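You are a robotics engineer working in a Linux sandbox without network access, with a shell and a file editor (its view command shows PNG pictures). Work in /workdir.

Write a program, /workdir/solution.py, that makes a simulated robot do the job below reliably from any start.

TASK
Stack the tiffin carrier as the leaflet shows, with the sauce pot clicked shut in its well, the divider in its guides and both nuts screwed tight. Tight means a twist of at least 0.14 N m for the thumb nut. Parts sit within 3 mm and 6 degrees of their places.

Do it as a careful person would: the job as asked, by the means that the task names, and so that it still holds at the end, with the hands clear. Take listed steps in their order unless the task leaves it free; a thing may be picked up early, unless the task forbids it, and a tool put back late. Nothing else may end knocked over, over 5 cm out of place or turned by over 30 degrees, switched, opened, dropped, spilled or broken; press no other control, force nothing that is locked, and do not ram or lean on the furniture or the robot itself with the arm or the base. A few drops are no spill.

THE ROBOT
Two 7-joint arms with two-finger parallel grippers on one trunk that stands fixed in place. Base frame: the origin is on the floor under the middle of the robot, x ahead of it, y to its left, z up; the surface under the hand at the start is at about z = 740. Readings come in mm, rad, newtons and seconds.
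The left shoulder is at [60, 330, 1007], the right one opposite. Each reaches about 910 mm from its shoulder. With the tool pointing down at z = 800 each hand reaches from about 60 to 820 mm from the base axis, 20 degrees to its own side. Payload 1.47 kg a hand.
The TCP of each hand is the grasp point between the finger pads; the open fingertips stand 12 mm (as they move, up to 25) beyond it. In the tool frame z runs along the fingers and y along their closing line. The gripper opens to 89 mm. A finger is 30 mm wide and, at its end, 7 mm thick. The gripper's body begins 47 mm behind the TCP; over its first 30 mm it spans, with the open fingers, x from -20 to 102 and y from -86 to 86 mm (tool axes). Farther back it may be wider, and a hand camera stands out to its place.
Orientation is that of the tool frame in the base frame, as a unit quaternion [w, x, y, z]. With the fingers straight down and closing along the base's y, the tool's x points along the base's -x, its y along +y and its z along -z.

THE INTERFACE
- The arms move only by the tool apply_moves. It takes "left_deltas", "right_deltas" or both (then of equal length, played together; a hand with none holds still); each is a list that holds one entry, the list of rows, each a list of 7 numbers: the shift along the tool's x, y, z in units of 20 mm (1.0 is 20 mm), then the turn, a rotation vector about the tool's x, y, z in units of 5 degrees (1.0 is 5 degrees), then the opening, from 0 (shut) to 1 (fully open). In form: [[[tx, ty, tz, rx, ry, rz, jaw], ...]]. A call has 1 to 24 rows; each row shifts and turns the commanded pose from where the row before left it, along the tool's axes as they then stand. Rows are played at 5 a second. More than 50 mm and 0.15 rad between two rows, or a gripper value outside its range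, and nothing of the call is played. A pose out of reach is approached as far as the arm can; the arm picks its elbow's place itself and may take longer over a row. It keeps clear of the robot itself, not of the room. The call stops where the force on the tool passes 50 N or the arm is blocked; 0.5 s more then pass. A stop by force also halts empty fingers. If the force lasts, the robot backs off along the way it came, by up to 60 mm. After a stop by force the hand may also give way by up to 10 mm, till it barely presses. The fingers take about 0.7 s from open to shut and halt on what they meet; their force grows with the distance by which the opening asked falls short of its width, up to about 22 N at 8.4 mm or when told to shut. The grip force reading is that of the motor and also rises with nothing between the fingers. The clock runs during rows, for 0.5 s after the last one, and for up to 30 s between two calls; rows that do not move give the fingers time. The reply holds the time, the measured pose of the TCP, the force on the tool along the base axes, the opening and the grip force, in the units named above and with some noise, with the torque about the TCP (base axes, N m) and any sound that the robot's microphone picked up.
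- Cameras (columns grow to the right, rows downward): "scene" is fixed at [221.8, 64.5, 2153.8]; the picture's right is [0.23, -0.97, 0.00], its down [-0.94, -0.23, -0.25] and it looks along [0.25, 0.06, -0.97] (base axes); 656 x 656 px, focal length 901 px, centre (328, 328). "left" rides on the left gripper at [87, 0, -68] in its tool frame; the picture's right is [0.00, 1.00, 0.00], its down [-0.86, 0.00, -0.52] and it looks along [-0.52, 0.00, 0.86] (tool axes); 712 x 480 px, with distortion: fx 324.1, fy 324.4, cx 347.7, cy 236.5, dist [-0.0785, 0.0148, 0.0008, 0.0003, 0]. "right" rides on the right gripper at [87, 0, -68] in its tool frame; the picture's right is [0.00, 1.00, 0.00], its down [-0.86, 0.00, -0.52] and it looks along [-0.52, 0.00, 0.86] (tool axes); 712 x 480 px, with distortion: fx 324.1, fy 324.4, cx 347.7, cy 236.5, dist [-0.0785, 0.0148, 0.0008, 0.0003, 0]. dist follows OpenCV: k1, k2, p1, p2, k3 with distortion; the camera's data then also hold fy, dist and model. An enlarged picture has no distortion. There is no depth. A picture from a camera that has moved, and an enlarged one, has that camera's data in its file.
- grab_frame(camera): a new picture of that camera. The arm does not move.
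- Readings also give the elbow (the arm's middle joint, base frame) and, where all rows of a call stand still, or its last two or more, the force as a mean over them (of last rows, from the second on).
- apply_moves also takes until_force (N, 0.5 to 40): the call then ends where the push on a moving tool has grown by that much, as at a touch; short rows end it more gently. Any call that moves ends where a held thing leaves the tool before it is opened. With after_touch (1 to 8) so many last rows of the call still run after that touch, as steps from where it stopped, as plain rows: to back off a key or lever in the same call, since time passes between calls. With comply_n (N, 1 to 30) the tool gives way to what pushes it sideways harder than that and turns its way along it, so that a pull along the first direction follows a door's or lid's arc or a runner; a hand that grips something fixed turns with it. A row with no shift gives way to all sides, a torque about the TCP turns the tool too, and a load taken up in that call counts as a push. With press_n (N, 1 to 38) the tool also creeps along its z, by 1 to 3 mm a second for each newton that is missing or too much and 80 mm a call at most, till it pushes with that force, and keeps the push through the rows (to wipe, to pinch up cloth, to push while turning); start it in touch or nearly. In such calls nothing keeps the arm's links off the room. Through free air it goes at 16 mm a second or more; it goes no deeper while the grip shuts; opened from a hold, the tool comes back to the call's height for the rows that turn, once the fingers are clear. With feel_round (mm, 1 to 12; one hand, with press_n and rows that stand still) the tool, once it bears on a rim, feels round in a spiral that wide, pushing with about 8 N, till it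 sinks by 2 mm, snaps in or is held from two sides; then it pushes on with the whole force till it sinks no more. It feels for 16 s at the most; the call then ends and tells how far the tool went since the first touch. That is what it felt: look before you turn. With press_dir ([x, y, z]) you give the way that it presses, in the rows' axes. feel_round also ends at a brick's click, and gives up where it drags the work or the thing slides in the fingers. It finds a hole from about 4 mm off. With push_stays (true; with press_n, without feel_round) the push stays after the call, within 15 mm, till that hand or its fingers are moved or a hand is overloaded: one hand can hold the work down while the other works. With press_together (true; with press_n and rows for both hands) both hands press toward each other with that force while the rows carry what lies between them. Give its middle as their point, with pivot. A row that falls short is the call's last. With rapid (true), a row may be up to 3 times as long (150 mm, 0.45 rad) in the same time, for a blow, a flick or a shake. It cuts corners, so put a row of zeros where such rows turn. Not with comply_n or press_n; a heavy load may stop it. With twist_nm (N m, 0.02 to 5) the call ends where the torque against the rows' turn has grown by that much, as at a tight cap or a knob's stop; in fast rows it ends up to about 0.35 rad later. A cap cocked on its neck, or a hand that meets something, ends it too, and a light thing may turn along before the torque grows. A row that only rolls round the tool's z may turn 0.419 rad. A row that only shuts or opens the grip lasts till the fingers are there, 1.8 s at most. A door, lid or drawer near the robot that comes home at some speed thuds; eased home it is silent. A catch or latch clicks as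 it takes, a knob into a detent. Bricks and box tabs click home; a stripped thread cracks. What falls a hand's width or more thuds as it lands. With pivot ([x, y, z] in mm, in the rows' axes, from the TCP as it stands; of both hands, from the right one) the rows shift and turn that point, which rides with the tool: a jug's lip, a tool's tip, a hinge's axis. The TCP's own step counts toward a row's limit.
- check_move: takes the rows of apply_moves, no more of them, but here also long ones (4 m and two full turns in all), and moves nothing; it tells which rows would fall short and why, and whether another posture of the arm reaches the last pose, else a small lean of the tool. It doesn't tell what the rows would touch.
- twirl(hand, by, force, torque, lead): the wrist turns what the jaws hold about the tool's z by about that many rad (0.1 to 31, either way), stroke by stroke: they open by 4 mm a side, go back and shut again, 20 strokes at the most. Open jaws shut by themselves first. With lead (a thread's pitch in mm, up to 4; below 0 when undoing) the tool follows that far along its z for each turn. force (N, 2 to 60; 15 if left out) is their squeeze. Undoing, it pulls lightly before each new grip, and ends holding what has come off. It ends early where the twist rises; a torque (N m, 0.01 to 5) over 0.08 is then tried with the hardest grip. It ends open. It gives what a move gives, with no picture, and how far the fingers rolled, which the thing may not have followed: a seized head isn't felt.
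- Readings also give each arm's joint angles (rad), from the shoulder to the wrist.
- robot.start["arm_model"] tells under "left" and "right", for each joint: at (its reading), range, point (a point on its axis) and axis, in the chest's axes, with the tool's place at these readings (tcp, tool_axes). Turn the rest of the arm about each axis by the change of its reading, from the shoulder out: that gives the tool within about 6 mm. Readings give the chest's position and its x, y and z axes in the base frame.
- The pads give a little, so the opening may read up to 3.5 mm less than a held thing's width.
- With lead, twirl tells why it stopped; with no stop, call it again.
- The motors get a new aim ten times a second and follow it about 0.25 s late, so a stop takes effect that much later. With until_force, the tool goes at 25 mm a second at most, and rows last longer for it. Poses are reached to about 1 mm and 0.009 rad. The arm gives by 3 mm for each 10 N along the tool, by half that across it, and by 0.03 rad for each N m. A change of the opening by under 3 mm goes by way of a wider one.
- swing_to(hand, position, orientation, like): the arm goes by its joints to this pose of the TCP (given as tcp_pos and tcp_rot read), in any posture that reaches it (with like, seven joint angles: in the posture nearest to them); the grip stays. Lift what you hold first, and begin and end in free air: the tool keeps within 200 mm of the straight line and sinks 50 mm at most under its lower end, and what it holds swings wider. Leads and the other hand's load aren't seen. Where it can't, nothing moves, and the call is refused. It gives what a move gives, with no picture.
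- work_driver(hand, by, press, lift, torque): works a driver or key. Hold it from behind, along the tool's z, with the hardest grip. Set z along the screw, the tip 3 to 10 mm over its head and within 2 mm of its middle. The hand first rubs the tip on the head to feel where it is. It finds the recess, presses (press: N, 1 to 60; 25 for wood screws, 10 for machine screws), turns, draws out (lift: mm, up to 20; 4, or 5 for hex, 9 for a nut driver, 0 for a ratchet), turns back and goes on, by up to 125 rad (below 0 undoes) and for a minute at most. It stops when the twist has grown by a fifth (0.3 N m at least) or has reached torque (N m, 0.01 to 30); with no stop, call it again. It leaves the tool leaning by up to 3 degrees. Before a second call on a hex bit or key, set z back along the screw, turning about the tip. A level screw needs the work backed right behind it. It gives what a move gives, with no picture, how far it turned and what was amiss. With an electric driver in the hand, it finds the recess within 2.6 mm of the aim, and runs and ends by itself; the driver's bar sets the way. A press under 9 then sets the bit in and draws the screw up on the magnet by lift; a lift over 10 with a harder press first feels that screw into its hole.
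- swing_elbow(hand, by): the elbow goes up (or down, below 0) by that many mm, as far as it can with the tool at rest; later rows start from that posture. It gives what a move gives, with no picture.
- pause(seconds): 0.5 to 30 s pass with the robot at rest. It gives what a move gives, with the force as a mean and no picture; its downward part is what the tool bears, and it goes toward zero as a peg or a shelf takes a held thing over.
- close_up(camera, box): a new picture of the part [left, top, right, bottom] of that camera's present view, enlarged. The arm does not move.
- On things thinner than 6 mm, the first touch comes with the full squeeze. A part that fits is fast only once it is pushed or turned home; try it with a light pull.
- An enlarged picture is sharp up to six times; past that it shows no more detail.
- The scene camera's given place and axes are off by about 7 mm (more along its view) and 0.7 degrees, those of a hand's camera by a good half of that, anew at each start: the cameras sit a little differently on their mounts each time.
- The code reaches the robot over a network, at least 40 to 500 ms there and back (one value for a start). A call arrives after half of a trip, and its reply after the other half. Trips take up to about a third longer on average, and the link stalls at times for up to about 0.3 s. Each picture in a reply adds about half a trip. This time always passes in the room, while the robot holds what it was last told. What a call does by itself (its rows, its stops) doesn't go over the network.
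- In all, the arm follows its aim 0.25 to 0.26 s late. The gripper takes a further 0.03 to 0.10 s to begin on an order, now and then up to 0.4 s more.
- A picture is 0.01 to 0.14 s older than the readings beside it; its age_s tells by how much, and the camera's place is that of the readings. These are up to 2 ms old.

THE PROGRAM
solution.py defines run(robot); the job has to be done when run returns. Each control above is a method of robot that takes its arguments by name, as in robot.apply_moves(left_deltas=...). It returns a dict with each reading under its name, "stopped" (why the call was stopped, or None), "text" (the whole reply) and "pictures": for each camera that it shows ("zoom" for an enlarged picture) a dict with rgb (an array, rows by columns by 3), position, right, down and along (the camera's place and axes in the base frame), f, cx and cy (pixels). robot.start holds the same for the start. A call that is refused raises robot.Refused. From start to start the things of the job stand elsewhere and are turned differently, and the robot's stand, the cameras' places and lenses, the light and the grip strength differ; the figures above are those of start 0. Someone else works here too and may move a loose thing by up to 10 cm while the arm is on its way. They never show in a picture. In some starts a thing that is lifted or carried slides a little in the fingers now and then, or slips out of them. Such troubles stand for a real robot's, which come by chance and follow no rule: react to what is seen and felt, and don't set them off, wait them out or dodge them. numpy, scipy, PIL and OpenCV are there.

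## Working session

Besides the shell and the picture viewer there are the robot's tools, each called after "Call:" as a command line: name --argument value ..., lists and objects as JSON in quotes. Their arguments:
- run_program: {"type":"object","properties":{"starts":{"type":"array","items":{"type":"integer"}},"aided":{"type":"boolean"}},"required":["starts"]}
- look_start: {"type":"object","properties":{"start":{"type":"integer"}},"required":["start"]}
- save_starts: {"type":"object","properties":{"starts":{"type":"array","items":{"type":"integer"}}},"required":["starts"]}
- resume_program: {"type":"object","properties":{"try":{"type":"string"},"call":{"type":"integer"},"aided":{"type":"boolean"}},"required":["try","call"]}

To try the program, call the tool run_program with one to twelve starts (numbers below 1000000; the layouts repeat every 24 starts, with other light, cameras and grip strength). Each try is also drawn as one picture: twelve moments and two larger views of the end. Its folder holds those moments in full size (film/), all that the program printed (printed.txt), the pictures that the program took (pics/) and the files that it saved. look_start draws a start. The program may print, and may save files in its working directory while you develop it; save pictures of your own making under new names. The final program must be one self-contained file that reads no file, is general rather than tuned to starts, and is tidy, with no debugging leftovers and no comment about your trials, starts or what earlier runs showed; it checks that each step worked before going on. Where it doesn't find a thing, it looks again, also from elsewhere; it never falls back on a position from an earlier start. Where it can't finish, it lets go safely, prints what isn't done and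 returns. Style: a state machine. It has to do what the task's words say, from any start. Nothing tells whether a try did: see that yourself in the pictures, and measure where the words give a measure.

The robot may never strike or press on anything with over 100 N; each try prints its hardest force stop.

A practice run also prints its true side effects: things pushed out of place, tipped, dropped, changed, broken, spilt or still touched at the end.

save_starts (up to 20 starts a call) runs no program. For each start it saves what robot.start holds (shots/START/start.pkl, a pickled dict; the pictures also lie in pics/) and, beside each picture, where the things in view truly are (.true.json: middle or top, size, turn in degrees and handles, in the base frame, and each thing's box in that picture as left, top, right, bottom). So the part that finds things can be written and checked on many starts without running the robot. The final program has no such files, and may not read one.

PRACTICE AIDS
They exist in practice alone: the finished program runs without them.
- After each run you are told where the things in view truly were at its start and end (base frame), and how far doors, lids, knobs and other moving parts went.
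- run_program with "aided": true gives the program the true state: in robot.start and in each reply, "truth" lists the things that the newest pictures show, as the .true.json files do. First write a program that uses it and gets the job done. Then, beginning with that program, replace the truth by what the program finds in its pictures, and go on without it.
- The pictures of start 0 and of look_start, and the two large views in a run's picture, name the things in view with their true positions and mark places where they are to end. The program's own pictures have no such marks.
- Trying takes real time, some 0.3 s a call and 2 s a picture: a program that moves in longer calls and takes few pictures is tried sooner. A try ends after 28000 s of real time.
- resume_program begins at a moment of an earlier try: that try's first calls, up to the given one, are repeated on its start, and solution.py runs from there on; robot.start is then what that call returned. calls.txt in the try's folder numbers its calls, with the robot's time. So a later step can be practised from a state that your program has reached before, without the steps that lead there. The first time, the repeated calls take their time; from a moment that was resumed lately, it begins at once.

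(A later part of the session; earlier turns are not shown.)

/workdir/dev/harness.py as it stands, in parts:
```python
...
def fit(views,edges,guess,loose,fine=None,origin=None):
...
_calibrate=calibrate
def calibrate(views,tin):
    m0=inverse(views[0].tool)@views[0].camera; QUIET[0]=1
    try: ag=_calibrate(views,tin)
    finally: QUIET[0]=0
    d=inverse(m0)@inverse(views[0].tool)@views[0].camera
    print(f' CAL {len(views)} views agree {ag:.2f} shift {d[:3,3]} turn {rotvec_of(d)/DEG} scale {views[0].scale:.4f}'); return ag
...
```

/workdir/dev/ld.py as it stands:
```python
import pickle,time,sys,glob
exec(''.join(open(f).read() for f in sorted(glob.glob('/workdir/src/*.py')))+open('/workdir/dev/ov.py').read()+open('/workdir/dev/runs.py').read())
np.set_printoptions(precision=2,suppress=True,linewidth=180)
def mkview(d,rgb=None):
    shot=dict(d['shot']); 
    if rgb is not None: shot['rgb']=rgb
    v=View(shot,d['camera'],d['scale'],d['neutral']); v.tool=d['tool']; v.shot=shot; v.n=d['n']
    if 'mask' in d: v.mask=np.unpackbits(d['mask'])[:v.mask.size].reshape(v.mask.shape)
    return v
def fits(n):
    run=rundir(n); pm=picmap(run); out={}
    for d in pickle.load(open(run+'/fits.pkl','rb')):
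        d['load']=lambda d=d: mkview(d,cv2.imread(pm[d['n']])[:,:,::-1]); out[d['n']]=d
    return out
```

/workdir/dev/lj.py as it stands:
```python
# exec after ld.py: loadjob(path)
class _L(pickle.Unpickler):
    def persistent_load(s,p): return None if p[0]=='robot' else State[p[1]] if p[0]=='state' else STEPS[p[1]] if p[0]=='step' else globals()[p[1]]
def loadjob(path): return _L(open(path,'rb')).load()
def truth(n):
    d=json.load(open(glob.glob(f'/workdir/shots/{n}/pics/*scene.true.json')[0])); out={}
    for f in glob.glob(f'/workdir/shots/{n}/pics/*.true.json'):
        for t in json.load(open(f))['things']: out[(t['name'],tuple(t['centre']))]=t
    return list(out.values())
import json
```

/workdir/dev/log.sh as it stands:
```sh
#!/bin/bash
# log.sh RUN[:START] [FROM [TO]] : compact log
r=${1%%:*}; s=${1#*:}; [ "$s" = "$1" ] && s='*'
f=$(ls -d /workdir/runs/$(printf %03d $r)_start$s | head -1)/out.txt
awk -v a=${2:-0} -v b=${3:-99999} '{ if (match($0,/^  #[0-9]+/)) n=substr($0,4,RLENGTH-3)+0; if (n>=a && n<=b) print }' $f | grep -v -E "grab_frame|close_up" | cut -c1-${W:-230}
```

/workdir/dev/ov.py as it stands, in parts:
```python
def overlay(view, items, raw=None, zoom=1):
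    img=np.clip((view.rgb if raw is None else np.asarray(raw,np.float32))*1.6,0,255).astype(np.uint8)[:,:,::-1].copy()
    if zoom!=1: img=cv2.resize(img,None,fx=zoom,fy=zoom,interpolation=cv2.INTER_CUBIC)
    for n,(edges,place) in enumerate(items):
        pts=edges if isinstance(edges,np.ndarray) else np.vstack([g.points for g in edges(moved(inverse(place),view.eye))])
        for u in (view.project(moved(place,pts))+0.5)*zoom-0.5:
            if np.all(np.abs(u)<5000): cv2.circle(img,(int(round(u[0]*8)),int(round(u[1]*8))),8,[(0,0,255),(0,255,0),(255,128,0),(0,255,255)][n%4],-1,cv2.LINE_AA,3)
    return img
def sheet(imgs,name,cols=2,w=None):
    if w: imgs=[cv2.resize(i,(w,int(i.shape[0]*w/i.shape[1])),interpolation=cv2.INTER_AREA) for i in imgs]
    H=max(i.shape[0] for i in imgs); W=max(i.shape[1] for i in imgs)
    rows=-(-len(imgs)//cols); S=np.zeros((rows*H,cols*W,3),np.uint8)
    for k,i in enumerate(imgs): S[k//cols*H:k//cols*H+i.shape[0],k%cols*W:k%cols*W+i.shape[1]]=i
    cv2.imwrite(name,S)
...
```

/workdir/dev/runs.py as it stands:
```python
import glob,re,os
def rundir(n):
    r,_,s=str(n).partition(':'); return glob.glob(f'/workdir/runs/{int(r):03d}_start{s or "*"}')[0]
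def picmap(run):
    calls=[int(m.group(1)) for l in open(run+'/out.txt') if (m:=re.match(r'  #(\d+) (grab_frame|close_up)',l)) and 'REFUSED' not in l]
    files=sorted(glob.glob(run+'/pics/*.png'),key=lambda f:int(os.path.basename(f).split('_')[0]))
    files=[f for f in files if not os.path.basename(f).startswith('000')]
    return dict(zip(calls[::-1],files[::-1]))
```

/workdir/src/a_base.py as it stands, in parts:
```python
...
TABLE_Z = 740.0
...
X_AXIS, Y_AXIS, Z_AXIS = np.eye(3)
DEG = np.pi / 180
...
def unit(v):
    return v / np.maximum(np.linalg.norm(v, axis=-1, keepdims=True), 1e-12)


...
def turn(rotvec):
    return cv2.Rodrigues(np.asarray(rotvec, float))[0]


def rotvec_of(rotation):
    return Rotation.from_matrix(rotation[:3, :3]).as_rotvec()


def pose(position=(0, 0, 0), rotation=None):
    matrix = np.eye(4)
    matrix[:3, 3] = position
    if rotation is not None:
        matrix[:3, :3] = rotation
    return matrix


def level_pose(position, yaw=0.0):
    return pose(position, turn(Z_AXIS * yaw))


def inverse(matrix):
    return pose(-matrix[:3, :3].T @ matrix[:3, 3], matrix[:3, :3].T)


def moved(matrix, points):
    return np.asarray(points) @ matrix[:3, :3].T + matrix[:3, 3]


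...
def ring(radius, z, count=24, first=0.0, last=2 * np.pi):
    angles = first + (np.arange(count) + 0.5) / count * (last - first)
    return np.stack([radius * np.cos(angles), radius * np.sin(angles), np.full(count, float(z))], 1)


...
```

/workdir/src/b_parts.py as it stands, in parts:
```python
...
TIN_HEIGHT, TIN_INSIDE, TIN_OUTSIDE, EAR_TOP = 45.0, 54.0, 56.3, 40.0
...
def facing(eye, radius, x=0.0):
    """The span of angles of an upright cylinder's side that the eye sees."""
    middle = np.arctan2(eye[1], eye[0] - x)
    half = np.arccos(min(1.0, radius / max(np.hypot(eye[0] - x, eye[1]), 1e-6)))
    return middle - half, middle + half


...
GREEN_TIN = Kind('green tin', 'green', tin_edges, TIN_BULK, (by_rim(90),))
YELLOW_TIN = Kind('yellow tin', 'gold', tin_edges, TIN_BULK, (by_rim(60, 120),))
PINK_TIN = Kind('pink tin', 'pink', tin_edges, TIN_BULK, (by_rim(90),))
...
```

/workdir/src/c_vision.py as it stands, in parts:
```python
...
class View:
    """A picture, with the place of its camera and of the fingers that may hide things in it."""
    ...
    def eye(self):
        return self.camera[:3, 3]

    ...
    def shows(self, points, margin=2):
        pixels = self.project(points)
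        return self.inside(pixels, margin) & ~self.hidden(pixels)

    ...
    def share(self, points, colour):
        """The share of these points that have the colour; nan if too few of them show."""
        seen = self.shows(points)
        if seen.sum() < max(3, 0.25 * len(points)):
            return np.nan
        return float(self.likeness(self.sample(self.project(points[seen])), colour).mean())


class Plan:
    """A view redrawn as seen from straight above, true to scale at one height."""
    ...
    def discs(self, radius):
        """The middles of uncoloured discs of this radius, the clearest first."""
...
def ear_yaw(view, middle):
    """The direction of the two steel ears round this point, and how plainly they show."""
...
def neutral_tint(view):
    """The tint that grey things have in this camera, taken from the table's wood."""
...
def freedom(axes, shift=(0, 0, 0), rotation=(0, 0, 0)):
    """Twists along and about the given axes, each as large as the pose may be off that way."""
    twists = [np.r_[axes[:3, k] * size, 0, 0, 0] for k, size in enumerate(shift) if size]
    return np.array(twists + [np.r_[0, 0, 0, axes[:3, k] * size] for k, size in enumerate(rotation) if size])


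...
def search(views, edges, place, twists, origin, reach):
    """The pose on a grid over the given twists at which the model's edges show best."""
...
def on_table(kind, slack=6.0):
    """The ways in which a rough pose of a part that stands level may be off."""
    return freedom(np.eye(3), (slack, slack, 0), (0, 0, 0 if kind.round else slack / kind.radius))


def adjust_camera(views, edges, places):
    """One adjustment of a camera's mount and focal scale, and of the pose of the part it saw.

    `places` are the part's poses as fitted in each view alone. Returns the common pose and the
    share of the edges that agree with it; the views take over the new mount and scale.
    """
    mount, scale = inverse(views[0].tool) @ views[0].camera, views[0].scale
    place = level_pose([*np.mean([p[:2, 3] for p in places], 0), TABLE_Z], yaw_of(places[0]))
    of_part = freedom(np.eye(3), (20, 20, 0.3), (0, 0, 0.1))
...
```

```bash
cd /workdir; cat > dev/wides.py <<'E'
# exec after ld.py, lj.py: wides(run) -> list of views of grab_frame pictures before the first pick
import json,os,re
def wides(run,upto='state_pick'):
    pm=picmap(run); out=[]; start=int(run.split('start')[1])
    neutral=None
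    for l in open(run+'/out.txt'):
        if upto and l.startswith('== '+upto): break
        m=re.match(r'  #(\d+) grab_frame',l)
        if not m: continue
        n=int(m.group(1)); f=pm[n]
        if 'left' not in f: continue
        def mk(f,neutral):
            shot=json.load(open(f[:-3]+'json')); shot['rgb']=cv2.imread(f)[:,:,::-1]
            cam=pose(shot['position'],np.column_stack([shot[k] for k in('right','down','along')]))
            mount=pose([87,0,-68],np.column_stack([[0,1,0],unit(np.array([-.857,0,-.515])),unit(np.array([-.515,0,.857]))]))
            v=View(shot,cam,1.0,neutral,cam@inverse(mount),89.); v.shot=shot; v.n=n; v.start=start; return v
        if neutral is None: neutral=neutral_tint(mk(run+'/pics/000_left.png',(0,0)))
        out.append(mk(f,neutral))
    return out
E
cat > dev/t3.py <<'E'
exec(open('dev/ld.py').read()); exec(open('dev/lj.py').read()); exec(open('dev/wides.py').read())
N={'green tiffin tin':GREEN_TIN,'yellow tiffin tin':YELLOW_TIN,'pink tiffin tin':PINK_TIN}
for run in sorted(glob.glob('runs/015_*')+glob.glob('runs/012_*')):
    vs=wides(run)[:9]; T=[t for t in truth(vs[0].start) if t['name'] in N]
    row=[]
    for v in vs:
        ds=Plan(v,TABLE_Z+TIN_HEIGHT).discs(TIN_INSIDE)
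        for t in T:
            if t['name'][0]!='g': continue
            P=level_pose([*t['centre'][:2],TABLE_Z],t['yaw']*DEG)
            vis=v.shows(moved(P,ring(58,45,36))).mean()
            if vis<0.8: continue
            d=min(ds,key=lambda d:np.linalg.norm(d[:2]-P[:2,3])) if len(ds) else None
            e=v.eye-P[:3,3]; ang=np.arctan2(np.hypot(*e[:2]),e[2]-45)/DEG
            ok=d is not None and np.linalg.norm(d[:2]-P[:2,3])<20
            s=''
            if ok:
                pl=level_pose([*d[:2],TABLE_Z]); first,last=facing(moved(inverse(pl),v.eye),TIN_OUTSIDE)
                wall=moved(pl,np.vstack([ring(TIN_OUTSIDE,z,30,first,last) for z in(10,20,30)]))
                s='%.2f ear%.2f'%(v.share(wall,'green'),ear_yaw(v,d-Z_AXIS*5)[1])
            row.append(f'#{v.n} {ang:.0f}° '+(s if ok else 'MISS'))
    print(run[5:],' | '.join(row))
E
python3 dev/t3.py
```

```text
012_start0 #8 30° 0.40 ear0.96 | #24 1° 0.00 ear0.91 | #92 1° 0.00 ear0.91
012_start11 #7 21° 0.29 ear0.95 | #23 1° 0.00 ear0.96 | #89 3° 0.00 ear0.97
012_start12 #7 28° 0.26 ear0.95 | #23 1° 0.00 ear1.00 | #94 1° 0.00 ear1.00
012_start15 #7 9° 0.00 ear1.00 | #23 1° 0.00 ear0.98 | #57 9° 0.00 ear0.98 | #62 41° 0.46 ear0.96
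012_start2 #8 16° 0.03 ear0.99 | #24 17° 0.02 ear0.97 | #45 17° 0.01 ear0.97
012_start5 #8 32° 0.27 ear0.95
015_start1 #8 30° 0.21 ear0.96 | #24 23° 0.08 ear0.99 | #29 47° 0.38 ear1.00 | #39 23° 0.10 ear0.98
015_start10 #7 7° 0.00 ear0.96 | #10 40° 0.49 ear0.94 | #23 24° 0.00 ear0.97 | #28 22° 0.03 ear0.97 | #33 30° 0.08 ear0.96 | #38 24° 0.02 ear0.96
015_start13 #8 17° 0.21 ear0.99 | #11 47° 0.51 ear0.91 | #18 35° 0.53 ear0.95 | #24 23° 0.04 ear0.99 | #34 33° 0.40 ear0.99 | #39 24° 0.03 ear0.99 | #71 24° 0.12 ear0.98
015_start14 #8 25° 0.12 ear0.98 | #24 23° 0.04 ear0.97 | #29 44° 0.44 ear0.96 | #39 22° 0.09 ear0.98
015_start16 #8 12° 0.00 ear0.96 | #24 25° 0.00 ear0.97 | #34 34° 0.12 ear0.97 | #39 24° 0.00 ear0.97
015_start17 #7 6° 0.00 ear0.98 | #10 41° 0.43 ear1.00 | #23 24° 0.09 ear0.98 | #33 27° 0.20 ear0.97
015_start3 #7 6° 0.00 ear0.56 | #10 41° 0.49 ear0.92 | #23 25° 0.00 ear0.96 | #33 27° 0.18 ear0.92
015_start4 #34 51° 0.46 ear0.98 | #39 23° 0.03 ear1.00
015_start6 #9 17° 0.01 ear1.00 | #30 23° 0.04 ear1.00 | #35 32° 0.19 ear0.99 | #40 32° 0.23 ear0.96 | #45 25° 0.07 ear1.00
015_start7 
015_start8 #8 10° 0.00 ear1.00 | #11 43° 0.43 ear0.63 | #24 25° 0.16 ear0.99 | #34 30° 0.19 ear0.98 | #39 25° 0.19 ear0.99
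015_start9 #7 7° 0.00 ear0.94 | #10 41° 0.54 ear0.91 | #23 24° 0.17 ear0.95 | #28 29° 0.27 ear0.96 | #67 24° 0.19 ear0.94 | #106 24° 0.18 ear0.94
```

```bash
cd /workdir; for s in 9 10 14 13; do echo "=========== $s"; grep -n -E "^!!|CAL " runs/015_start$s/out.txt | cut -c1-150; done; grep -n "876\|87[0-9]\. *-3" runs/015_start14/out.txt | head -5; W=170 dev/log.sh 15:13 40 66
```

```text
=========== 9
99: CAL 8 views agree 0.68 shift [0.61 3.79 4.56] turn [-0.04 -0.08 -0.98] scale 0.9994
100:!! TROUBLE state_calibrate the left camera could not be calibrated
146: CAL 8 views agree 0.66 shift [0.58 3.9  5.39] turn [-0.04 -0.03 -1.63] scale 0.9996
147:!! TROUBLE state_calibrate the left camera could not be calibrated
193: CAL 8 views agree 0.87 shift [0.11 2.8  9.46] turn [-0.25  0.06 -0.38] scale 1.0047
229: CAL 8 views agree 0.99 shift [ 3.92 -0.23 -1.32] turn [ 0.03  0.09 -0.02] scale 1.0008
279:!! TROUBLE state_find_part the left hand cannot look at [ 878. -366.  740.]
332:!! TROUBLE state_find_part the left hand cannot look at [ 878. -366.  740.]
384:!! TROUBLE state_find_part the left hand cannot look at [ 876. -366.  740.]
436:!! TROUBLE state_find_part the left hand cannot look at [ 876. -366.  740.]
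488:!! TROUBLE state_find_part the left hand cannot look at [ 878. -366.  740.]
540:!! TROUBLE state_find_part the left hand cannot look at [ 876. -366.  740.]
592:!! TROUBLE state_find_part the left hand cannot look at [ 878. -366.  740.]
=========== 10
102:!! TROUBLE state_calibrate the left hand cannot look at [ 868. -366.  740.]
159:!! TROUBLE state_calibrate the left hand cannot look at [ 868. -366.  740.]
210:!! TROUBLE state_calibrate the left hand cannot look at [ 868. -366.  740.]
263:!! TROUBLE state_calibrate the left hand cannot look at [ 868. -366.  740.]
317:!! TROUBLE state_calibrate the left hand cannot look at [ 867. -366.  740.]
371:!! TROUBLE state_calibrate the left hand cannot look at [ 868. -366.  740.]
425:!! TROUBLE state_calibrate the left hand cannot look at [ 868. -366.  740.]
482:!! TROUBLE state_calibrate the left hand cannot look at [ 868. -366.  740.]
535:!! TROUBLE state_calibrate the left hand cannot look at [ 868. -366.  740.]
=========== 14
105: CAL 8 views agree 0.99 shift [-0.6  -4.9   2.35] turn [ 0.08  0.01 -0.73] scale 0.9993
141: CAL 8 views agree 0.94 shift [-3.96  0.86  5.26] turn [-0.19  0.14  0.27] scale 0.9998
194:!! TROUBLE state_find_part the left hand cannot look at [ 876. -366.  740.]
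248:!! TROUBLE state_find_part the left hand cannot look at [ 876. -366.  740.]
302:!! TROUBLE state_find_part the left hand cannot look at [ 876. -366.  740.]
356:!! TROUBLE state_find_part the left hand cannot look at [ 876. -366.  740.]
411:!! TROUBLE state_find_part the left hand cannot look at [ 876. -366.  740.]
467:!! TROUBLE state_find_part the left hand cannot look at [ 876. -366.  740.]
521:!! TROUBLE state_find_part the left hand cannot look at [ 876. -366.  740.]
576:!! TROUBLE state_find_part the left hand cannot look at [ 876. -366.  740.]
630:!! TROUBLE state_find_part the left hand cannot look at [ 876. -366.  740.]
=========== 13
105: CAL 8 views agree 0.70 shift [-1.22 -1.13  3.44] turn [-0.08 -0.54 -0.07] scale 0.9952
106:!! TROUBLE state_calibrate the left camera could not be calibrated
161: CAL 8 views agree 0.69 shift [-1.86 -1.17  2.9 ] turn [-0.11 -0.42 -0.54] scale 0.9940
162:!! TROUBLE state_calibrate the left camera could not be calibrated
239:!! TROUBLE state_calibrate the green tin is nowhere to be seen
299: CAL 8 views agree 0.67 shift [-1.75 -1.35  2.06] turn [-0.17 -0.44 -0.55] scale 0.9979
300:!! TROUBLE state_calibrate the left camera could not be calibrated
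377:!! TROUBLE state_calibrate the green tin is nowhere to be seen
433: CAL 8 views agree 0.68 shift [-1.27 -2.04  3.34] turn [-0.28 -0.54 -0.75] scale 0.9949
434:!! TROUBLE state_calibrate the left camera could not be calibrated
495: CAL 8 views agree 0.68 shift [-2.12 -1.16  4.61] turn [-0.09 -0.36 -0.86] scale 0.9940
496:!! TROUBLE state_calibrate the left camera could not be calibrated
574:!! TROUBLE state_calibrate the green tin is nowhere to be seen
630: CAL 8 views agree 0.70 shift [-2.08 -1.4   4.35] turn [-0.13 -0.38 -0.39] scale 0.9937
631:!! TROUBLE state_calibrate the left camera could not be calibrated
187: SPOT #136 green tin: [603. 108.] [528. -61.] [ 876. -366.]
194:!! TROUBLE state_find_part the left hand cannot look at [ 876. -366.  740.]
195:FIND_PART: the left hand cannot look at [ 876. -366.  740.]
241: SPOT #179 green tin: [603. 110.] [528. -61.] [ 876. -366.]
248:!! TROUBLE state_find_part the left hand cannot look at [ 876. -366.  740.]
 FIT measure tin_edges #40 at [580.43 430.76 740.  ] yaw 87.4 tilt 0.0 moved [ 1.93 -1.74  0.  ] [ 0.    0.   -0.59] agree 0.62
 FIT measure tin_edges #40 at [583.31 429.7  746.6 ] yaw 87.5 tilt 0.5 moved [ 2.89 -1.06  6.6 ] [-0.32  0.33  0.14] agree 0.96
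  #41 90s apply1 l [641.3, 446.0, 1024.3] w88.7 F[0.3, 0.0, -0.3] M[0.02, -0.01, 0.02]  
  #42 94s swing l [587.6, 437.6, 936.9] w88.7 F[-1.0, -0.3, 0.1] M[-0.02, 0.02, 0.0]  
  #43 96s pause l [587.6, 437.7, 936.8] w88.7 F[0.05, -0.21, -0.17] M[0.0, -0.03, 0.04]  
  #45 98s swing l [581.7, 414.3, 888.6] w88.7 F[0.0, 0.1, 0.5] M[0.0, -0.01, -0.02]  
  #46 100s pause l [581.9, 414.0, 888.5] w88.7 F[-0.07, 0.04, 0.04] M[-0.01, 0.0, 0.02]  
  #48 102s swing l [583.8, 428.2, 1006.0] w88.7 F[-0.3, -0.8, -0.1] M[0.03, -0.02, -0.02]  
  #49 104s pause l [583.5, 428.7, 1005.5] w88.7 F[0.09, -0.19, 0.04] M[0.02, -0.03, -0.04]  
  #51 107s swing l [658.2, 419.4, 991.1] w88.7 F[0.3, 0.1, 0.5] M[0.01, -0.02, -0.01]  
  #52 108s pause l [658.1, 419.3, 991.1] w88.7 F[-0.1, -0.07, -0.32] M[-0.01, 0.0, 0.01]  
  #54 111s swing l [540.7, 407.9, 879.0] w88.7 F[0.2, 0.0, 0.0] M[-0.01, 0.03, -0.04]  
  #55 113s pause l [541.0, 407.8, 878.8] w88.7 F[-0.07, -0.19, -0.21] M[0.01, 0.01, 0.01]  
  #57 116s swing l [585.3, 446.7, 888.9] w88.7 F[0.5, 0.9, -0.8] M[0.0, -0.01, -0.01]  
  #58 117s pause l [585.1, 446.5, 888.4] w88.7 F[0.15, -0.01, 0.18] M[0.01, -0.05, 0.02]  
  #60 121s swing l [598.6, 380.4, 999.1] w88.7 F[-0.1, 0.5, 0.7] M[-0.02, -0.04, 0.02]  
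  #61 122s pause l [598.6, 380.6, 998.9] w88.7 F[0.08, 0.22, 0.06] M[0.02, -0.02, 0.0]  
  #63 125s swing l [511.2, 468.8, 990.9] w88.7 F[0.4, -0.1, -0.3] M[0.01, 0.04, 0.04]  
  #64 127s pause l [511.3, 468.8, 991.0] w88.7 F[0.21, 0.03, -0.06] M[-0.02, 0.03, -0.03]  
 CAL 8 views agree 0.70 shift [-1.22 -1.13  3.44] turn [-0.08 -0.54 -0.07] scale 0.9952
!! TROUBLE state_calibrate the left camera could not be calibrated
CALIBRATE: the left camera could not be calibrated
== state_recover step 0 call 65 real 181
  #66 135s apply2 l [511.3, 468.8, 991.0] w88.7 F[-0.15, -0.02, 0.12] M[-0.02, -0.03, 0.0]  
```

```bash
cd /workdir; cat > dev/t4.py <<'E'
exec(open('dev/ld.py').read()); exec(open('dev/lj.py').read())
import re
def calviews(run,which=0):
    pm=picmap(run); L=open(run+'/out.txt').read().split('\n'); idx=[i for i,l in enumerate(L) if l.startswith(' CAL')][which]
    ns=[]; tool={}
    for l in L[:idx][::-1]:
        if l.startswith(' FIT'): tinl=l; break
        m=re.match(r'  #(\d+) close_up',l)
        if m: ns.append(int(m.group(1)))
    ns=ns[::-1]
    # the tin's pose is the first of the two fits
    fl=[l for l in L[:idx] if l.startswith(' FIT measure tin')]; n=fl[-1].split()[3]; l=[x for x in fl if x.split()[3]==n][0]
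    p=[float(x) for x in re.search(r'at \[([^\]]*)\]',l).group(1).split()]; yaw=float(re.search(r'yaw (\S+)',l).group(1))
    side='left' if 'left' in open(pm[ns[0]][:-3]+'json').name or True else 'right'
    def mk(f,neutral,opening=89.):
        shot=json.load(open(f[:-3]+'json')); shot['rgb']=cv2.imread(f)[:,:,::-1]
        cam=pose(shot['position'],np.column_stack([shot[k] for k in('right','down','along')]))
        mount=pose([87,0,-68],np.column_stack([[0,1,0],unit(np.array([-.857,0,-.515])),unit(np.array([-.515,0,.857]))]))
        v=View(shot,cam,1.0,neutral,cam@inverse(mount),opening); v.shot=shot; return v
    last=[l for l in L[:idx] if ' pause ' in l][-1]; side='left' if ' pause l ' in last else 'right'
    neutral=neutral_tint(mk(run+f'/pics/000_{side}.png',(0,0)))
    return [mk(pm[n],neutral) for n in ns],level_pose(p,yaw*DEG)
if __name__=='__main__':
    run=rundir(sys.argv[1]); vs,tin=calviews(run,int(sys.argv[2]))
    print(tin[:3,3],[t['centre'] for t in truth(int(run.split('start')[1])) if 'green' in t['name']])
    for slack in (12,4,2,1):
        fine=freedom(np.eye(3),(slack,slack,slack/2),(0,0,0.01*slack))
        r=[fit([v],tin_edges,tin,on_table(PINK_TIN,slack),fine) for v in vs]
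        print(slack,[(p[:3,3].round(1).tolist(),round(a,2)) for p,a in r])
        if slack==12: sheet([overlay(v,[(tin_edges,p),(tin_edges,tin)],v.shot['rgb']) for v,(p,a) in zip(vs,r)],'dev/o.png',3,560)
        tin,ag=adjust_camera(vs,tin_edges,[p for p,a in r]); print(tin[:3,3],ag)
E
python3 dev/t4.py 15:13 0
```

```text
[580.43 430.76 740.  ] [[580.0, 434.0, 762.0]]
12 [([578.7, 439.5, 739.6], np.float64(0.6)), ([577.9, 439.3, 739.4], np.float64(0.57)), ([577.0, 435.1, 739.6], np.float64(0.57)), ([578.9, 433.1, 740.4], np.float64(0.62)), ([580.6, 434.0, 740.3], np.float64(0.49)), ([582.5, 430.3, 740.5], np.float64(0.52)), ([583.2, 436.2, 741.7], np.float64(0.59)), ([582.0, 439.0, 740.4], np.float64(0.55))]
[580.2  436.21 740.62] 0.5091463414634146
4 [([580.0, 436.3, 740.4], np.float64(0.57)), ([580.7, 436.7, 740.1], np.float64(0.57)), ([579.8, 436.6, 740.2], np.float64(0.59)), ([580.5, 435.7, 741.3], np.float64(0.62)), ([580.7, 437.1, 740.8], np.float64(0.59)), ([580.8, 438.8, 742.3], np.float64(0.57)), ([580.1, 435.5, 741.5], np.float64(0.58)), ([579.4, 436.6, 741.2], np.float64(0.61))]
[580.06 436.41 739.85] 0.6539634146341463
2 [([580.0, 436.0, 740.6], np.float64(0.63)), ([580.2, 436.8, 740.0], np.float64(0.67)), ([579.9, 436.5, 739.2], np.float64(0.58)), ([580.3, 435.8, 740.4], np.float64(0.59)), ([580.1, 436.3, 740.2], np.float64(0.6)), ([580.6, 437.1, 741.5], np.float64(0.57)), ([579.9, 435.9, 740.6], np.float64(0.6)), ([579.5, 436.3, 740.6], np.float64(0.65))]
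[580.01 436.23 739.91] 0.6745426829268293
1 [([580.1, 436.1, 740.2], np.float64(0.63)), ([580.2, 436.9, 739.8], np.float64(0.68)), ([580.1, 436.1, 739.9], np.float64(0.6)), ([580.5, 435.6, 740.8], np.float64(0.63)), ([580.1, 436.3, 739.8], np.float64(0.62)), ([580.5, 436.7, 741.1], np.float64(0.57)), ([580.0, 435.9, 740.3], np.float64(0.59)), ([579.1, 436.2, 741.2], np.float64(0.7))]
[580.03 436.06 739.97] 0.6890243902439024
```

View /workdir/dev/o.png

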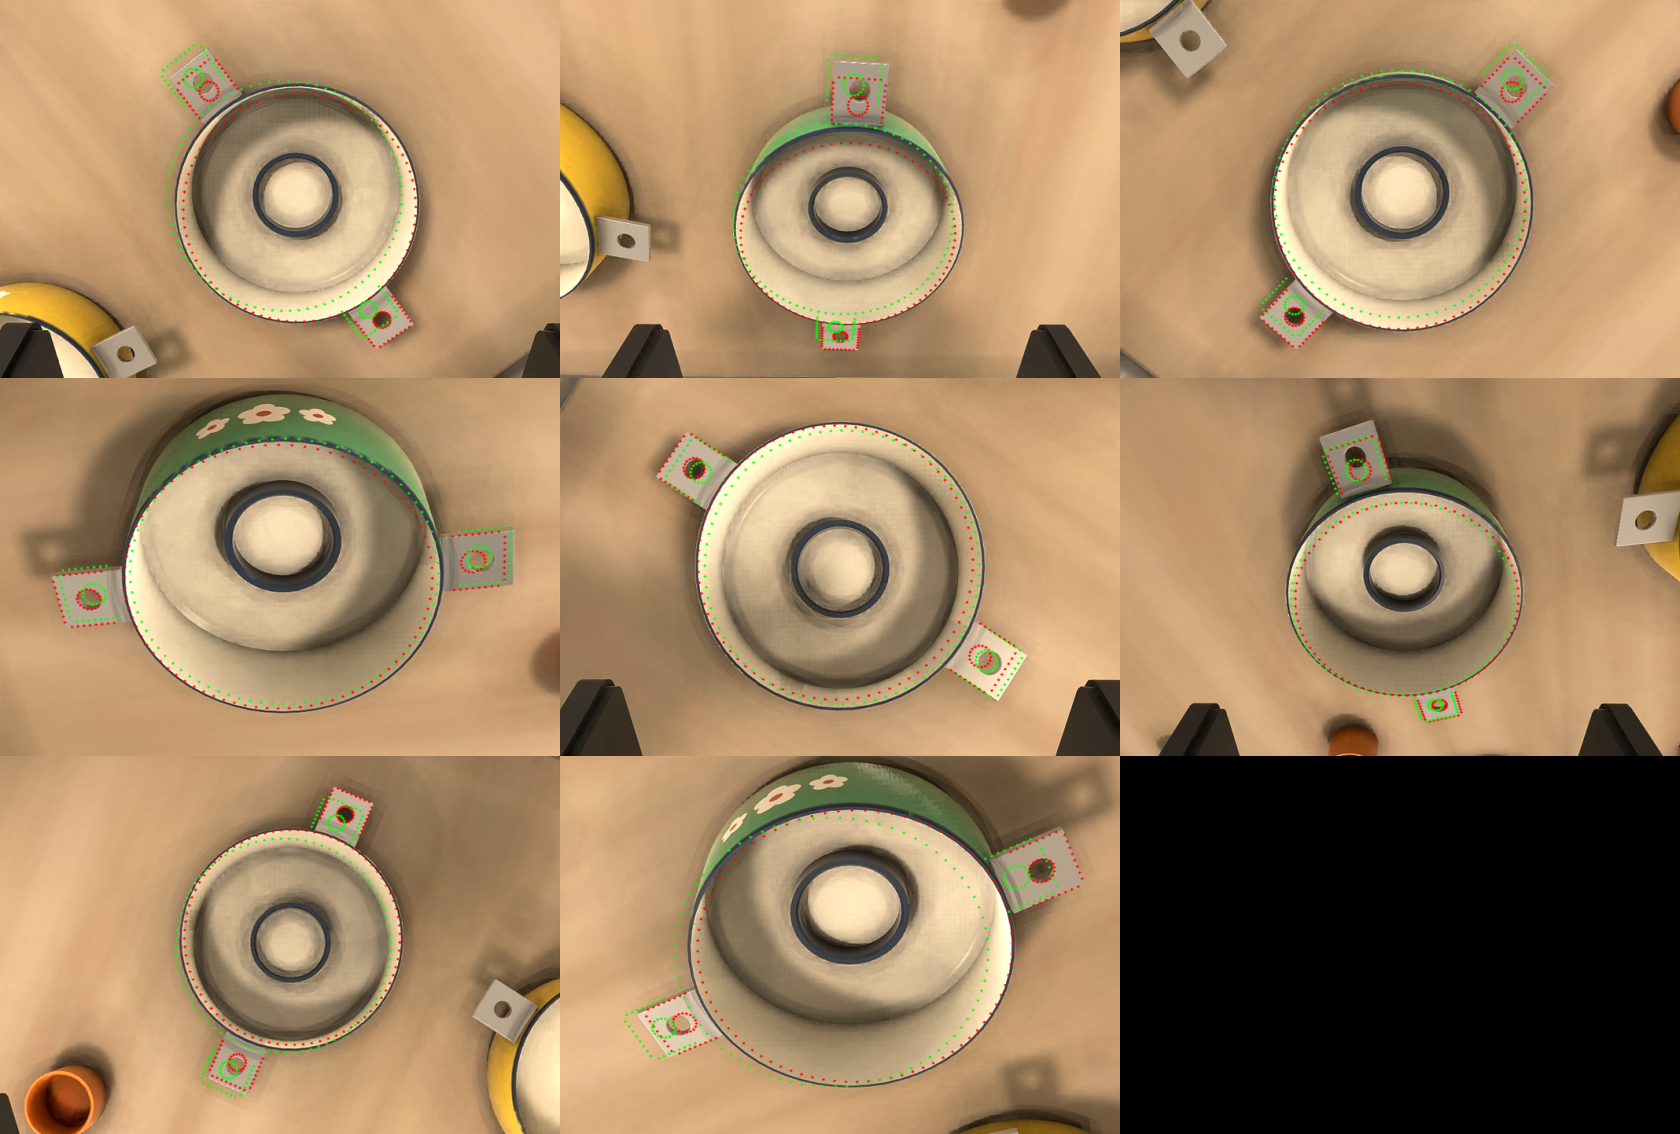

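```bash
cd /workdir; python3 - <<'E'
exec(open('dev/ld.py').read()); exec(open('dev/lj.py').read())
for n in range(24):
    T=truth(n); j=json.load(open(glob.glob(f'shots/{n}/pics/*left.json')[0]))
    print(n,j['f'],j['fy'],j['dist'][:2],sorted({(t['name'].replace('tiffin ','')[:6],tuple(int(x) for x in t['size'])) for t in T if any(k in t['name'] for k in('tiffin','divider','sauce','nut'))}))
E
grep -h "CAL " runs/01[25]*/out.txt | cut -c1-100 | awk '{print $NF, $5}' | sort | uniq | tr '\n' ';'
```

```text
0 324.1 324.4 [-0.0785, 0.0148] [('divide', (70, 40, 16)), ('divide', (98, 3, 34)), ('frame', (162, 120, 184)), ('green ', (160, 113, 45)), ('handle', (162, 24, 43)), ('lid', (112, 112, 24)), ('pink t', (160, 113, 45)), ('sauce ', (36, 36, 15)), ('sauce ', (36, 36, 25)), ('thumb ', (25, 25, 17)), ('yellow', (160, 113, 45))]
1 324.1 324.4 [-0.0785, 0.0148] [('divide', (98, 3, 34)), ('frame', (162, 120, 184)), ('green ', (160, 113, 45)), ('handle', (162, 24, 43)), ('lid', (112, 112, 24)), ('pink t', (160, 113, 45)), ('sauce ', (36, 36, 15)), ('sauce ', (36, 36, 25)), ('thumb ', (25, 25, 17)), ('yellow', (160, 113, 45))]
2 324.1 324.4 [-0.0785, 0.0148] [('divide', (70, 40, 16)), ('divide', (98, 3, 34)), ('frame', (162, 120, 184)), ('green ', (160, 113, 45)), ('handle', (162, 24, 43)), ('lid', (112, 112, 24)), ('pink t', (160, 113, 45)), ('sauce ', (36, 36, 15)), ('sauce ', (36, 36, 25)), ('thumb ', (25, 25, 17)), ('yellow', (160, 113, 45))]
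3 324.1 324.4 [-0.0785, 0.0148] [('divide', (98, 3, 34)), ('frame', (162, 120, 184)), ('green ', (160, 113, 45)), ('handle', (162, 24, 43)), ('lid', (112, 112, 24)), ('pink t', (160, 113, 45)), ('sauce ', (36, 36, 15)), ('sauce ', (36, 36, 25)), ('thumb ', (25, 25, 17)), ('yellow', (160, 113, 45))]
4 324.1 324.4 [-0.0785, 0.0148] [('divide', (98, 3, 34)), ('frame', (162, 120, 184)), ('green ', (160, 113, 45)), ('handle', (162, 24, 43)), ('lid', (112, 112, 24)), ('pink t', (160, 113, 45)), ('sauce ', (36, 36, 15)), ('sauce ', (36, 36, 25)), ('thumb ', (25, 25, 17)), ('yellow', (160, 113, 45))]
5 324.1 324.4 [-0.0785, 0.0148] [('divide', (98, 3, 34)), ('frame', (162, 120, 184)), ('green ', (160, 113, 45)), ('handle', (162, 24, 43)), ('lid', (112, 112, 24)), ('pink t', (160, 113, 45)), ('sauce ', (36, 36, 15)), ('sauce ', (36, 36, 25)), ('thumb ', (25, 25, 17)), ('yellow', (160, 113, 45))]
6 324.1 324.4 [-0.0785, 0.0148] [('divide', (98, 3, 34)), ('frame', (162, 120, 184)), ('green ', (160, 113, 45)), ('handle', (162, 24, 43)), ('lid', (112, 112, 24)), ('pink t', (160, 113, 45)), ('sauce ', (36, 36, 15)), ('sauce ', (36, 36, 25)), ('thumb ', (25, 25, 17)), ('yellow', (160, 113, 45))]
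7 324.1 324.4 [-0.0785, 0.0148] [('divide', (70, 40, 16)), ('divide', (98, 3, 34)), ('frame', (162, 120, 184)), ('green ', (160, 113, 45)), ('handle', (162, 24, 43)), ('lid', (112, 112, 24)), ('pink t', (160, 113, 45)), ('sauce ', (36, 36, 15)), ('sauce ', (36, 36, 25)), ('thumb ', (25, 25, 17)), ('yellow', (160, 113, 45))]
8 324.1 324.4 [-0.0785, 0.0148] [('divide', (70, 40, 16)), ('divide', (98, 3, 34)), ('frame', (162, 120, 184)), ('green ', (160, 113, 45)), ('handle', (162, 24, 43)), ('lid', (112, 112, 24)), ('pink t', (160, 113, 45)), ('sauce ', (36, 36, 15)), ('sauce ', (36, 36, 25)), ('thumb ', (25, 25, 17)), ('yellow', (160, 113, 45))]
9 324.1 324.4 [-0.0785, 0.0148] [('divide', (70, 40, 16)), ('divide', (98, 3, 34)), ('frame', (162, 120, 184)), ('green ', (160, 113, 45)), ('handle', (162, 24, 43)), ('lid', (112, 112, 24)), ('pink t', (160, 113, 45)), ('sauce ', (36, 36, 15)), ('sauce ', (36, 36, 25)), ('thumb ', (25, 25, 17)), ('yellow', (160, 113, 45))]
10 324.1 324.4 [-0.0785, 0.0148] [('divide', (70, 40, 16)), ('divide', (98, 3, 34)), ('frame', (162, 120, 184)), ('green ', (160, 113, 45)), ('handle', (162, 24, 43)), ('lid', (112, 112, 24)), ('pink t', (160, 113, 45)), ('sauce ', (36, 36, 15)), ('sauce ', (36, 36, 25)), ('thumb ', (25, 25, 17)), ('yellow', (160, 113, 45))]
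11 324.1 324.4 [-0.0785, 0.0148] [('divide', (98, 3, 34)), ('frame', (162, 120, 184)), ('green ', (160, 113, 45)), ('handle', (162, 24, 43)), ('lid', (112, 112, 24)), ('pink t', (160, 113, 45)), ('sauce ', (36, 36, 15)), ('sauce ', (36, 36, 25)), ('thumb ', (25, 25, 17)), ('yellow', (160, 113, 45))]
12 324.1 324.4 [-0.0785, 0.0148] [('divide', (98, 3, 34)), ('frame', (162, 120, 184)), ('green ', (160, 113, 45)), ('handle', (162, 24, 43)), ('lid', (112, 112, 24)), ('pink t', (160, 113, 45)), ('sauce ', (36, 36, 15)), ('sauce ', (36, 36, 25)), ('thumb ', (25, 25, 17)), ('yellow', (160, 113, 45))]
13 324.1 324.4 [-0.0785, 0.0148] [('divide', (98, 3, 34)), ('frame', (162, 120, 184)), ('green ', (160, 113, 45)), ('handle', (162, 24, 43)), ('lid', (112, 112, 24)), ('pink t', (160, 113, 45)), ('sauce ', (36, 36, 15)), ('sauce ', (36, 36, 25)), ('thumb ', (25, 25, 17)), ('yellow', (160, 113, 45))]
14 324.1 324.4 [-0.0785, 0.0148] [('divide', (98, 3, 34)), ('frame', (162, 120, 184)), ('green ', (160, 113, 45)), ('handle', (162, 24, 43)), ('lid', (112, 112, 24)), ('pink t', (160, 113, 45)), ('sauce ', (36, 36, 15)), ('sauce ', (36, 36, 25)), ('thumb ', (25, 25, 17)), ('yellow', (160, 113, 45))]
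15 324.1 324.4 [-0.0785, 0.0148] [('divide', (98, 3, 34)), ('frame', (162, 120, 184)), ('green ', (160, 113, 45)), ('handle', (162, 24, 43)), ('lid', (112, 112, 24)), ('pink t', (160, 113, 45)), ('sauce ', (36, 36, 15)), ('sauce ', (36, 36, 25)), ('thumb ', (25, 25, 17)), ('yellow', (160, 113, 45))]
16 324.1 324.4 [-0.0785, 0.0148] [('divide', (98, 3, 34)), ('frame', (162, 120, 184)), ('green ', (160, 113, 45)), ('handle', (162, 24, 43)), ('lid', (112, 112, 24)), ('pink t', (160, 113, 45)), ('sauce ', (36, 36, 15)), ('sauce ', (36, 36, 25)), ('thumb ', (25, 25, 17)), ('yellow', (160, 113, 45))]
17 324.1 324.4 [-0.0785, 0.0148] [('divide', (98, 3, 34)), ('frame', (162, 120, 184)), ('green ', (160, 113, 45)), ('handle', (162, 24, 43)), ('lid', (112, 112, 24)), ('pink t', (160, 113, 45)), ('sauce ', (36, 36, 15)), ('sauce ', (36, 36, 25)), ('thumb ', (25, 25, 17)), ('yellow', (160, 113, 45))]
18 324.1 324.4 [-0.0785, 0.0148] [('divide', (70, 40, 16)), ('divide', (98, 3, 34)), ('frame', (162, 120, 184)), ('green ', (160, 113, 45)), ('handle', (162, 24, 43)), ('lid', (112, 112, 24)), ('pink t', (160, 113, 45)), ('sauce ', (36, 36, 15)), ('sauce ', (36, 36, 25)), ('thumb ', (25, 25, 17)), ('yellow', (160, 113, 45))]
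19 324.1 324.4 [-0.0785, 0.0148] [('divide', (98, 3, 34)), ('frame', (162, 120, 184)), ('green ', (160, 113, 45)), ('handle', (162, 24, 43)), ('lid', (112, 112, 24)), ('pink t', (160, 113, 45)), ('sauce ', (36, 36, 15)), ('sauce ', (36, 36, 25)), ('thumb ', (25, 25, 17)), ('yellow', (160, 113, 45))]
20 324.1 324.4 [-0.0785, 0.0148] [('divide', (98, 3, 34)), ('frame', (162, 120, 184)), ('green ', (160, 113, 45)), ('handle', (162, 24, 43)), ('lid', (112, 112, 24)), ('pink t', (160, 113, 45)), ('sauce ', (36, 36, 15)), ('sauce ', (36, 36, 25)), ('thumb ', (25, 25, 17)), ('yellow', (160, 113, 45))]
21 324.1 324.4 [-0.0785, 0.0148] [('divide', (98, 3, 34)), ('frame', (162, 120, 184)), ('green ', (160, 113, 45)), ('handle', (162, 24, 43)), ('lid', (112, 112, 24)), ('pink t', (160, 113, 45)), ('sauce ', (36, 36, 15)), ('sauce ', (36, 36, 25)), ('thumb ', (25, 25, 17)), ('yellow', (160, 113, 45))]
22 324.1 324.4 [-0.0785, 0.0148] [('divide', (70, 40, 16)), ('divide', (98, 3, 34)), ('frame', (162, 120, 184)), ('green ', (160, 113, 45)), ('handle', (162, 24, 43)), ('lid', (112, 112, 24)), ('pink t', (160, 113, 45)), ('sauce ', (36, 36, 15)), ('sauce ', (36, 36, 25)), ('thumb ', (25, 25, 17)), ('yellow', (160, 113, 45))]
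23 324.1 324.4 [-0.0785, 0.0148] [('divide', (98, 3, 34)), ('frame', (162, 120, 184)), ('green ', (160, 113, 45)), ('handle', (162, 24, 43)), ('lid', (112, 112, 24)), ('pink t', (160, 113, 45)), ('sauce ', (36, 36, 15)), ('sauce ', (36, 36, 25)), ('thumb ', (25, 25, 17)), ('yellow', (160, 113, 45))]
0.9937 0.70;0.9940 0.68;0.9940 0.69;0.9948 0.96;0.9949 0.68;0.9952 0.70;0.9955 0.82;0.9963 0.96;0.9964 0.97;0.9969 0.94;0.9977 0.97;0.9979 0.67;0.9985 0.94;0.9988 0.96;0.9992 0.95;0.9992 1.00;0.9993 0.99;0.9994 0.68;0.9994 0.99;0.9996 0.66;0.9996 0.96;0.9997 0.97;0.9998 0.94;0.9998 0.98;1.0000 0.97;1.0001 0.98;1.0003 0.99;1.0006 0.98;1.0008 0.99;1.0009 0.93;1.0011 0.98;1.0013 0.96;1.0025 0.98;1.0047 0.87;
```

```bash
cd /workdir; cat > dev/t5.py <<'E'
exec(open('dev/t4.py').read().split("if __name__")[0])
import inspect
def mkadj(prior):
    s=''.join(open(f).read() for f in sorted(glob.glob('/workdir/src/*.py')))
    a=s.index('def adjust_camera'); b=s.index('def calibrate(')
    g=dict(globals()); exec(s[a:b].replace('0.002',str(prior)),g); return g['adjust_camera']
adj=mkadj(0.02)
for arg in sys.argv[1:]:
    r_,w=arg.rsplit('/',1); run=rundir(r_)
    try: vs,tin=calviews(run,int(w))
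    except IndexError: continue
    m0=inverse(vs[0].tool)@vs[0].camera
    for slack in (12,4,2,1):
        ps=[]
        for v in vs:
            p=fit([v],tin_edges,tin,on_table(PINK_TIN,slack),freedom(np.eye(3),(slack,slack,slack/2),(0,0,0.01*slack)))[0]
            ax=pose(rotation=turn(np.cross(Z_AXIS,unit(v.eye-p[:3,3]))*1.0))
            p,a=fit([v],tin_edges,p,freedom(v.camera,(slack/3,slack/3,slack)),freedom(np.eye(3),(slack,slack,slack),(0.002*slack,0.002*slack,0.01*slack)))
            ps.append((p,a))
        tin,ag=adj(vs,tin_edges,[p for p,a in ps])
    d=inverse(m0)@inverse(vs[0].tool)@vs[0].camera
    print(arg,'agree %.2f'%ag,'shift',d[:3,3],'turn',rotvec_of(d)/DEG,'scale %.4f'%vs[0].scale,'tin',tin[:3,3],'alone',np.array([a for p,a in ps]))
E
time python3 dev/t5.py 15:13/0 15:13/1 15:9/0 15:9/1 15:9/2 15:9/3 15:1/0 15:1/1 15:7/0 15:7/1 15:17/0 15:17/1
```

```text
15:13/0 agree 0.96 shift [-1.63 -1.45  7.04] turn [-0.14 -0.29 -0.13] scale 0.9994 tin [580.   434.74 739.87] alone [0.96 0.96 0.95 0.98 0.79 0.96 0.95 0.99]
15:13/1 agree 0.95 shift [-1.86 -0.85  6.48] turn [-0.03 -0.23 -0.09] scale 0.9990 tin [579.99 434.73 740.28] alone [0.96 0.98 0.96 0.99 0.79 0.97 0.95 0.98]
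15:9/0 agree 0.98 shift [-0.08  2.93 10.53] turn [-0.13  0.04 -0.02] scale 1.0010 tin [587.66 355.26 740.14] alone [0.94 0.96 0.96 0.99 0.86 0.99 0.98 0.98]
15:9/1 agree 0.98 shift [ 0.    3.12 10.75] turn [-0.11  0.02  0.12] scale 0.9997 tin [587.66 355.18 739.93] alone [0.98 0.96 0.97 0.99 0.82 0.99 0.98 0.99]
15:9/2 agree 0.98 shift [-0.03  2.97 10.97] turn [-0.12  0.02  0.16] scale 0.9982 tin [587.74 355.26 740.  ] alone [0.99 0.97 0.95 0.99 0.88 0.99 0.98 0.98]
15:9/3 agree 0.98 shift [ 3.63 -1.52 -1.12] turn [-0.03  0.05  0.02] scale 1.0006 tin [517.57 -60.13 739.69] alone [0.97 1.   0.94 0.93 1.   0.98 0.93 1.  ]
15:1/0 agree 0.99 shift [ 4.41 -2.74  0.55] turn [-0.2   0.08 -0.11] scale 1.0003 tin [422.32 372.64 739.9 ] alone [0.98 0.98 0.99 0.98 0.99 1.   1.   0.91]
15:1/1 agree 0.99 shift [-4.8   5.09 -3.09] turn [ 0.38 -0.25  0.11] scale 0.9975 tin [ 494.75 -117.46  739.53] alone [0.94 0.99 1.   0.97 0.96 0.95 1.   0.95]
15:7/0 agree 1.00 shift [ 0.23 -2.02  0.11] turn [-0.45  0.12  0.6 ] scale 1.0012 tin [507.04 461.42 740.24] alone [0.99 1.   0.96 1.   1.   1.   1.  ]
15:7/1 agree 0.99 shift [0.34 2.3  3.22] turn [0.31 0.08 0.39] scale 1.0002 tin [445.71 -51.56 739.77] alone [0.93 0.97 0.99 0.96 0.98 0.93 0.99 0.99]
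15:17/0 agree 0.99 shift [ 2.36  1.67 -0.73] turn [-0.12 -0.17 -0.18] scale 1.0008 tin [599.47 362.99 739.8 ] alone [0.99 0.98 0.99 0.99 0.96 0.9  1.   0.94]
15:17/1 agree 0.98 shift [ 0.22 -0.33 -7.26] turn [ 0.33  0.16 -0.22] scale 0.9995 tin [ 542.25 -123.32  739.72] alone [0.98 1.   0.91 0.9  1.   0.91 0.98 0.99]
real	1m38.151s
user	2m55.851s
sys	0m14.650s
```

```bash
cd /workdir; grep -n -E "^!!|^== state_(enter|seat|check|retake)" runs/015_start3/out.txt | cut -c1-100 | sed -n 12,40p; echo; grep -n -E "^!!" runs/015_start{8,1,7,6}/out.txt | cut -c1-160
```

```text
469:== state_seat step 3 call 328 real 658
491:!! TROUBLE state_seat the yellow tin does not go down to its seat
508:== state_enter step 3 call 349 real 731
522:== state_seat step 3 call 357 real 753
544:!! TROUBLE state_seat the yellow tin does not go down to its seat
562:== state_enter step 3 call 379 real 819
577:== state_seat step 3 call 387 real 842
599:!! TROUBLE state_seat the yellow tin does not go down to its seat
654:== state_enter step 3 call 436 real 974
669:== state_seat step 3 call 444 real 994
691:!! TROUBLE state_seat the yellow tin does not go down to its seat
709:== state_enter step 3 call 465 real 1060
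723:== state_seat step 3 call 473 real 1079
733:== state_check step 3 call 479 real 1089
787:== state_enter step 4 call 518 real 1142
805:== state_seat step 4 call 528 real 1175
811:!! TROUBLE state_seat the divider does not show in the fingers
827:== state_enter step 4 call 540 real 1211
845:== state_seat step 4 call 550 real 1241
851:!! TROUBLE state_seat the divider does not show in the fingers
867:== state_enter step 4 call 562 real 1273
882:== state_seat step 4 call 570 real 1289
902:!! TROUBLE state_seat the divider does not show in the fingers
918:== state_enter step 4 call 590 real 1365
934:== state_seat step 4 call 599 real 1399
940:!! TROUBLE state_seat the divider does not show in the fingers
956:== state_enter step 4 call 611 real 1444
969:!! TROUBLE state_enter the divider does not find its way in
984:== state_enter step 4 call 626 real 1478

runs/015_start8/out.txt:374:!! TROUBLE state_enter the yellow tin does not find its way in
runs/015_start8/out.txt:380:!! TROUBLE state_align the hand cannot bring the yellow tin to its seat
runs/015_start8/out.txt:385:!! TROUBLE state_align the hand cannot bring the yellow tin to its seat
runs/015_start8/out.txt:393:!! TROUBLE state_set_down the yellow tin has left the fingers
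runs/015_start8/out.txt:429:!! TROUBLE state_pick the yellow tin is no longer where it was
runs/015_start8/out.txt:582:!! TROUBLE state_enter the divider does not find its way in
runs/015_start8/out.txt:617:!! TROUBLE state_enter the divider sticks on its way down
runs/015_start8/out.txt:632:!! TROUBLE state_align the yellow tin is not where it was
runs/015_start8/out.txt:710:!! TROUBLE state_enter the divider sticks on its way down
runs/015_start8/out.txt:751:!! TROUBLE state_enter the divider sticks on its way down
runs/015_start8/out.txt:790:!! TROUBLE state_enter the divider sticks on its way down
runs/015_start8/out.txt:821:!! TROUBLE state_enter the divider does not find its way in
runs/015_start8/out.txt:851:!! TROUBLE state_enter the divider does not find its way in
runs/015_start8/out.txt:882:!! TROUBLE state_enter the divider does not find its way in
runs/015_start8/out.txt:895:!! TROUBLE state_give_up something stands where the divider is to be set down
runs/015_start1/out.txt:236:!! TROUBLE state_seat the green tin does not go down to its seat
runs/015_start7/out.txt:110:!! TROUBLE state_calibrate the green tin is nowhere to be seen
runs/015_start7/out.txt:361:!! TROUBLE state_seat the green tin does not go down to its seat
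runs/015_start7/out.txt:495:!! TROUBLE state_pick the fingers closed to 0.1 mm on the stopper
runs/015_start7/out.txt:773:!! TROUBLE state_enter the pink tin does not find its way in
runs/015_start6/out.txt:281:!! TROUBLE state_find_part the green tin is nowhere to be seen
runs/015_start6/out.txt:359:!! TROUBLE state_find_part the left hand cannot look at [ 876. -366.  740.]
runs/015_start6/out.txt:469:!! TROUBLE state_find_part the green tin is nowhere to be seen
runs/015_start6/out.txt:819:!! TROUBLE state_seat the divider does not show in the fingers
runs/015_start6/out.txt:1221:!! TROUBLE state_find_carrier the left arm has no clear way to [ 558.  173. 1025.]
runs/015_start6/out.txt:1227:!! TROUBLE state_find_carrier the left arm has no clear way to [ 558.  173. 1025.]
runs/015_start6/out.txt:1233:!! TROUBLE state_find_carrier the left arm has no clear way to [ 558.  173. 1025.]
runs/015_start6/out.txt:1239:!! TROUBLE state_find_carrier the left arm has no clear way to [ 558.  173. 1025.]
runs/015_start6/out.txt:1245:!! TROUBLE state_find_carrier the left arm has no clear way to [ 558.  173. 1025.]
runs/015_start6/out.txt:1251:!! TROUBLE state_find_carrier the left arm has no clear way to [ 558.  173. 1025.]
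runs/015_start6/out.txt:1257:!! TROUBLE state_find_carrier the left arm has no clear way to [ 558.  173. 1025.]
runs/015_start6/out.txt:1263:!! TROUBLE state_find_carrier the left arm has no clear way to [ 558.  173. 1025.]
runs/015_start6/out.txt:1269:!! TROUBLE state_find_carrier the left arm has no clear way to [ 558.  173. 1025.]
```

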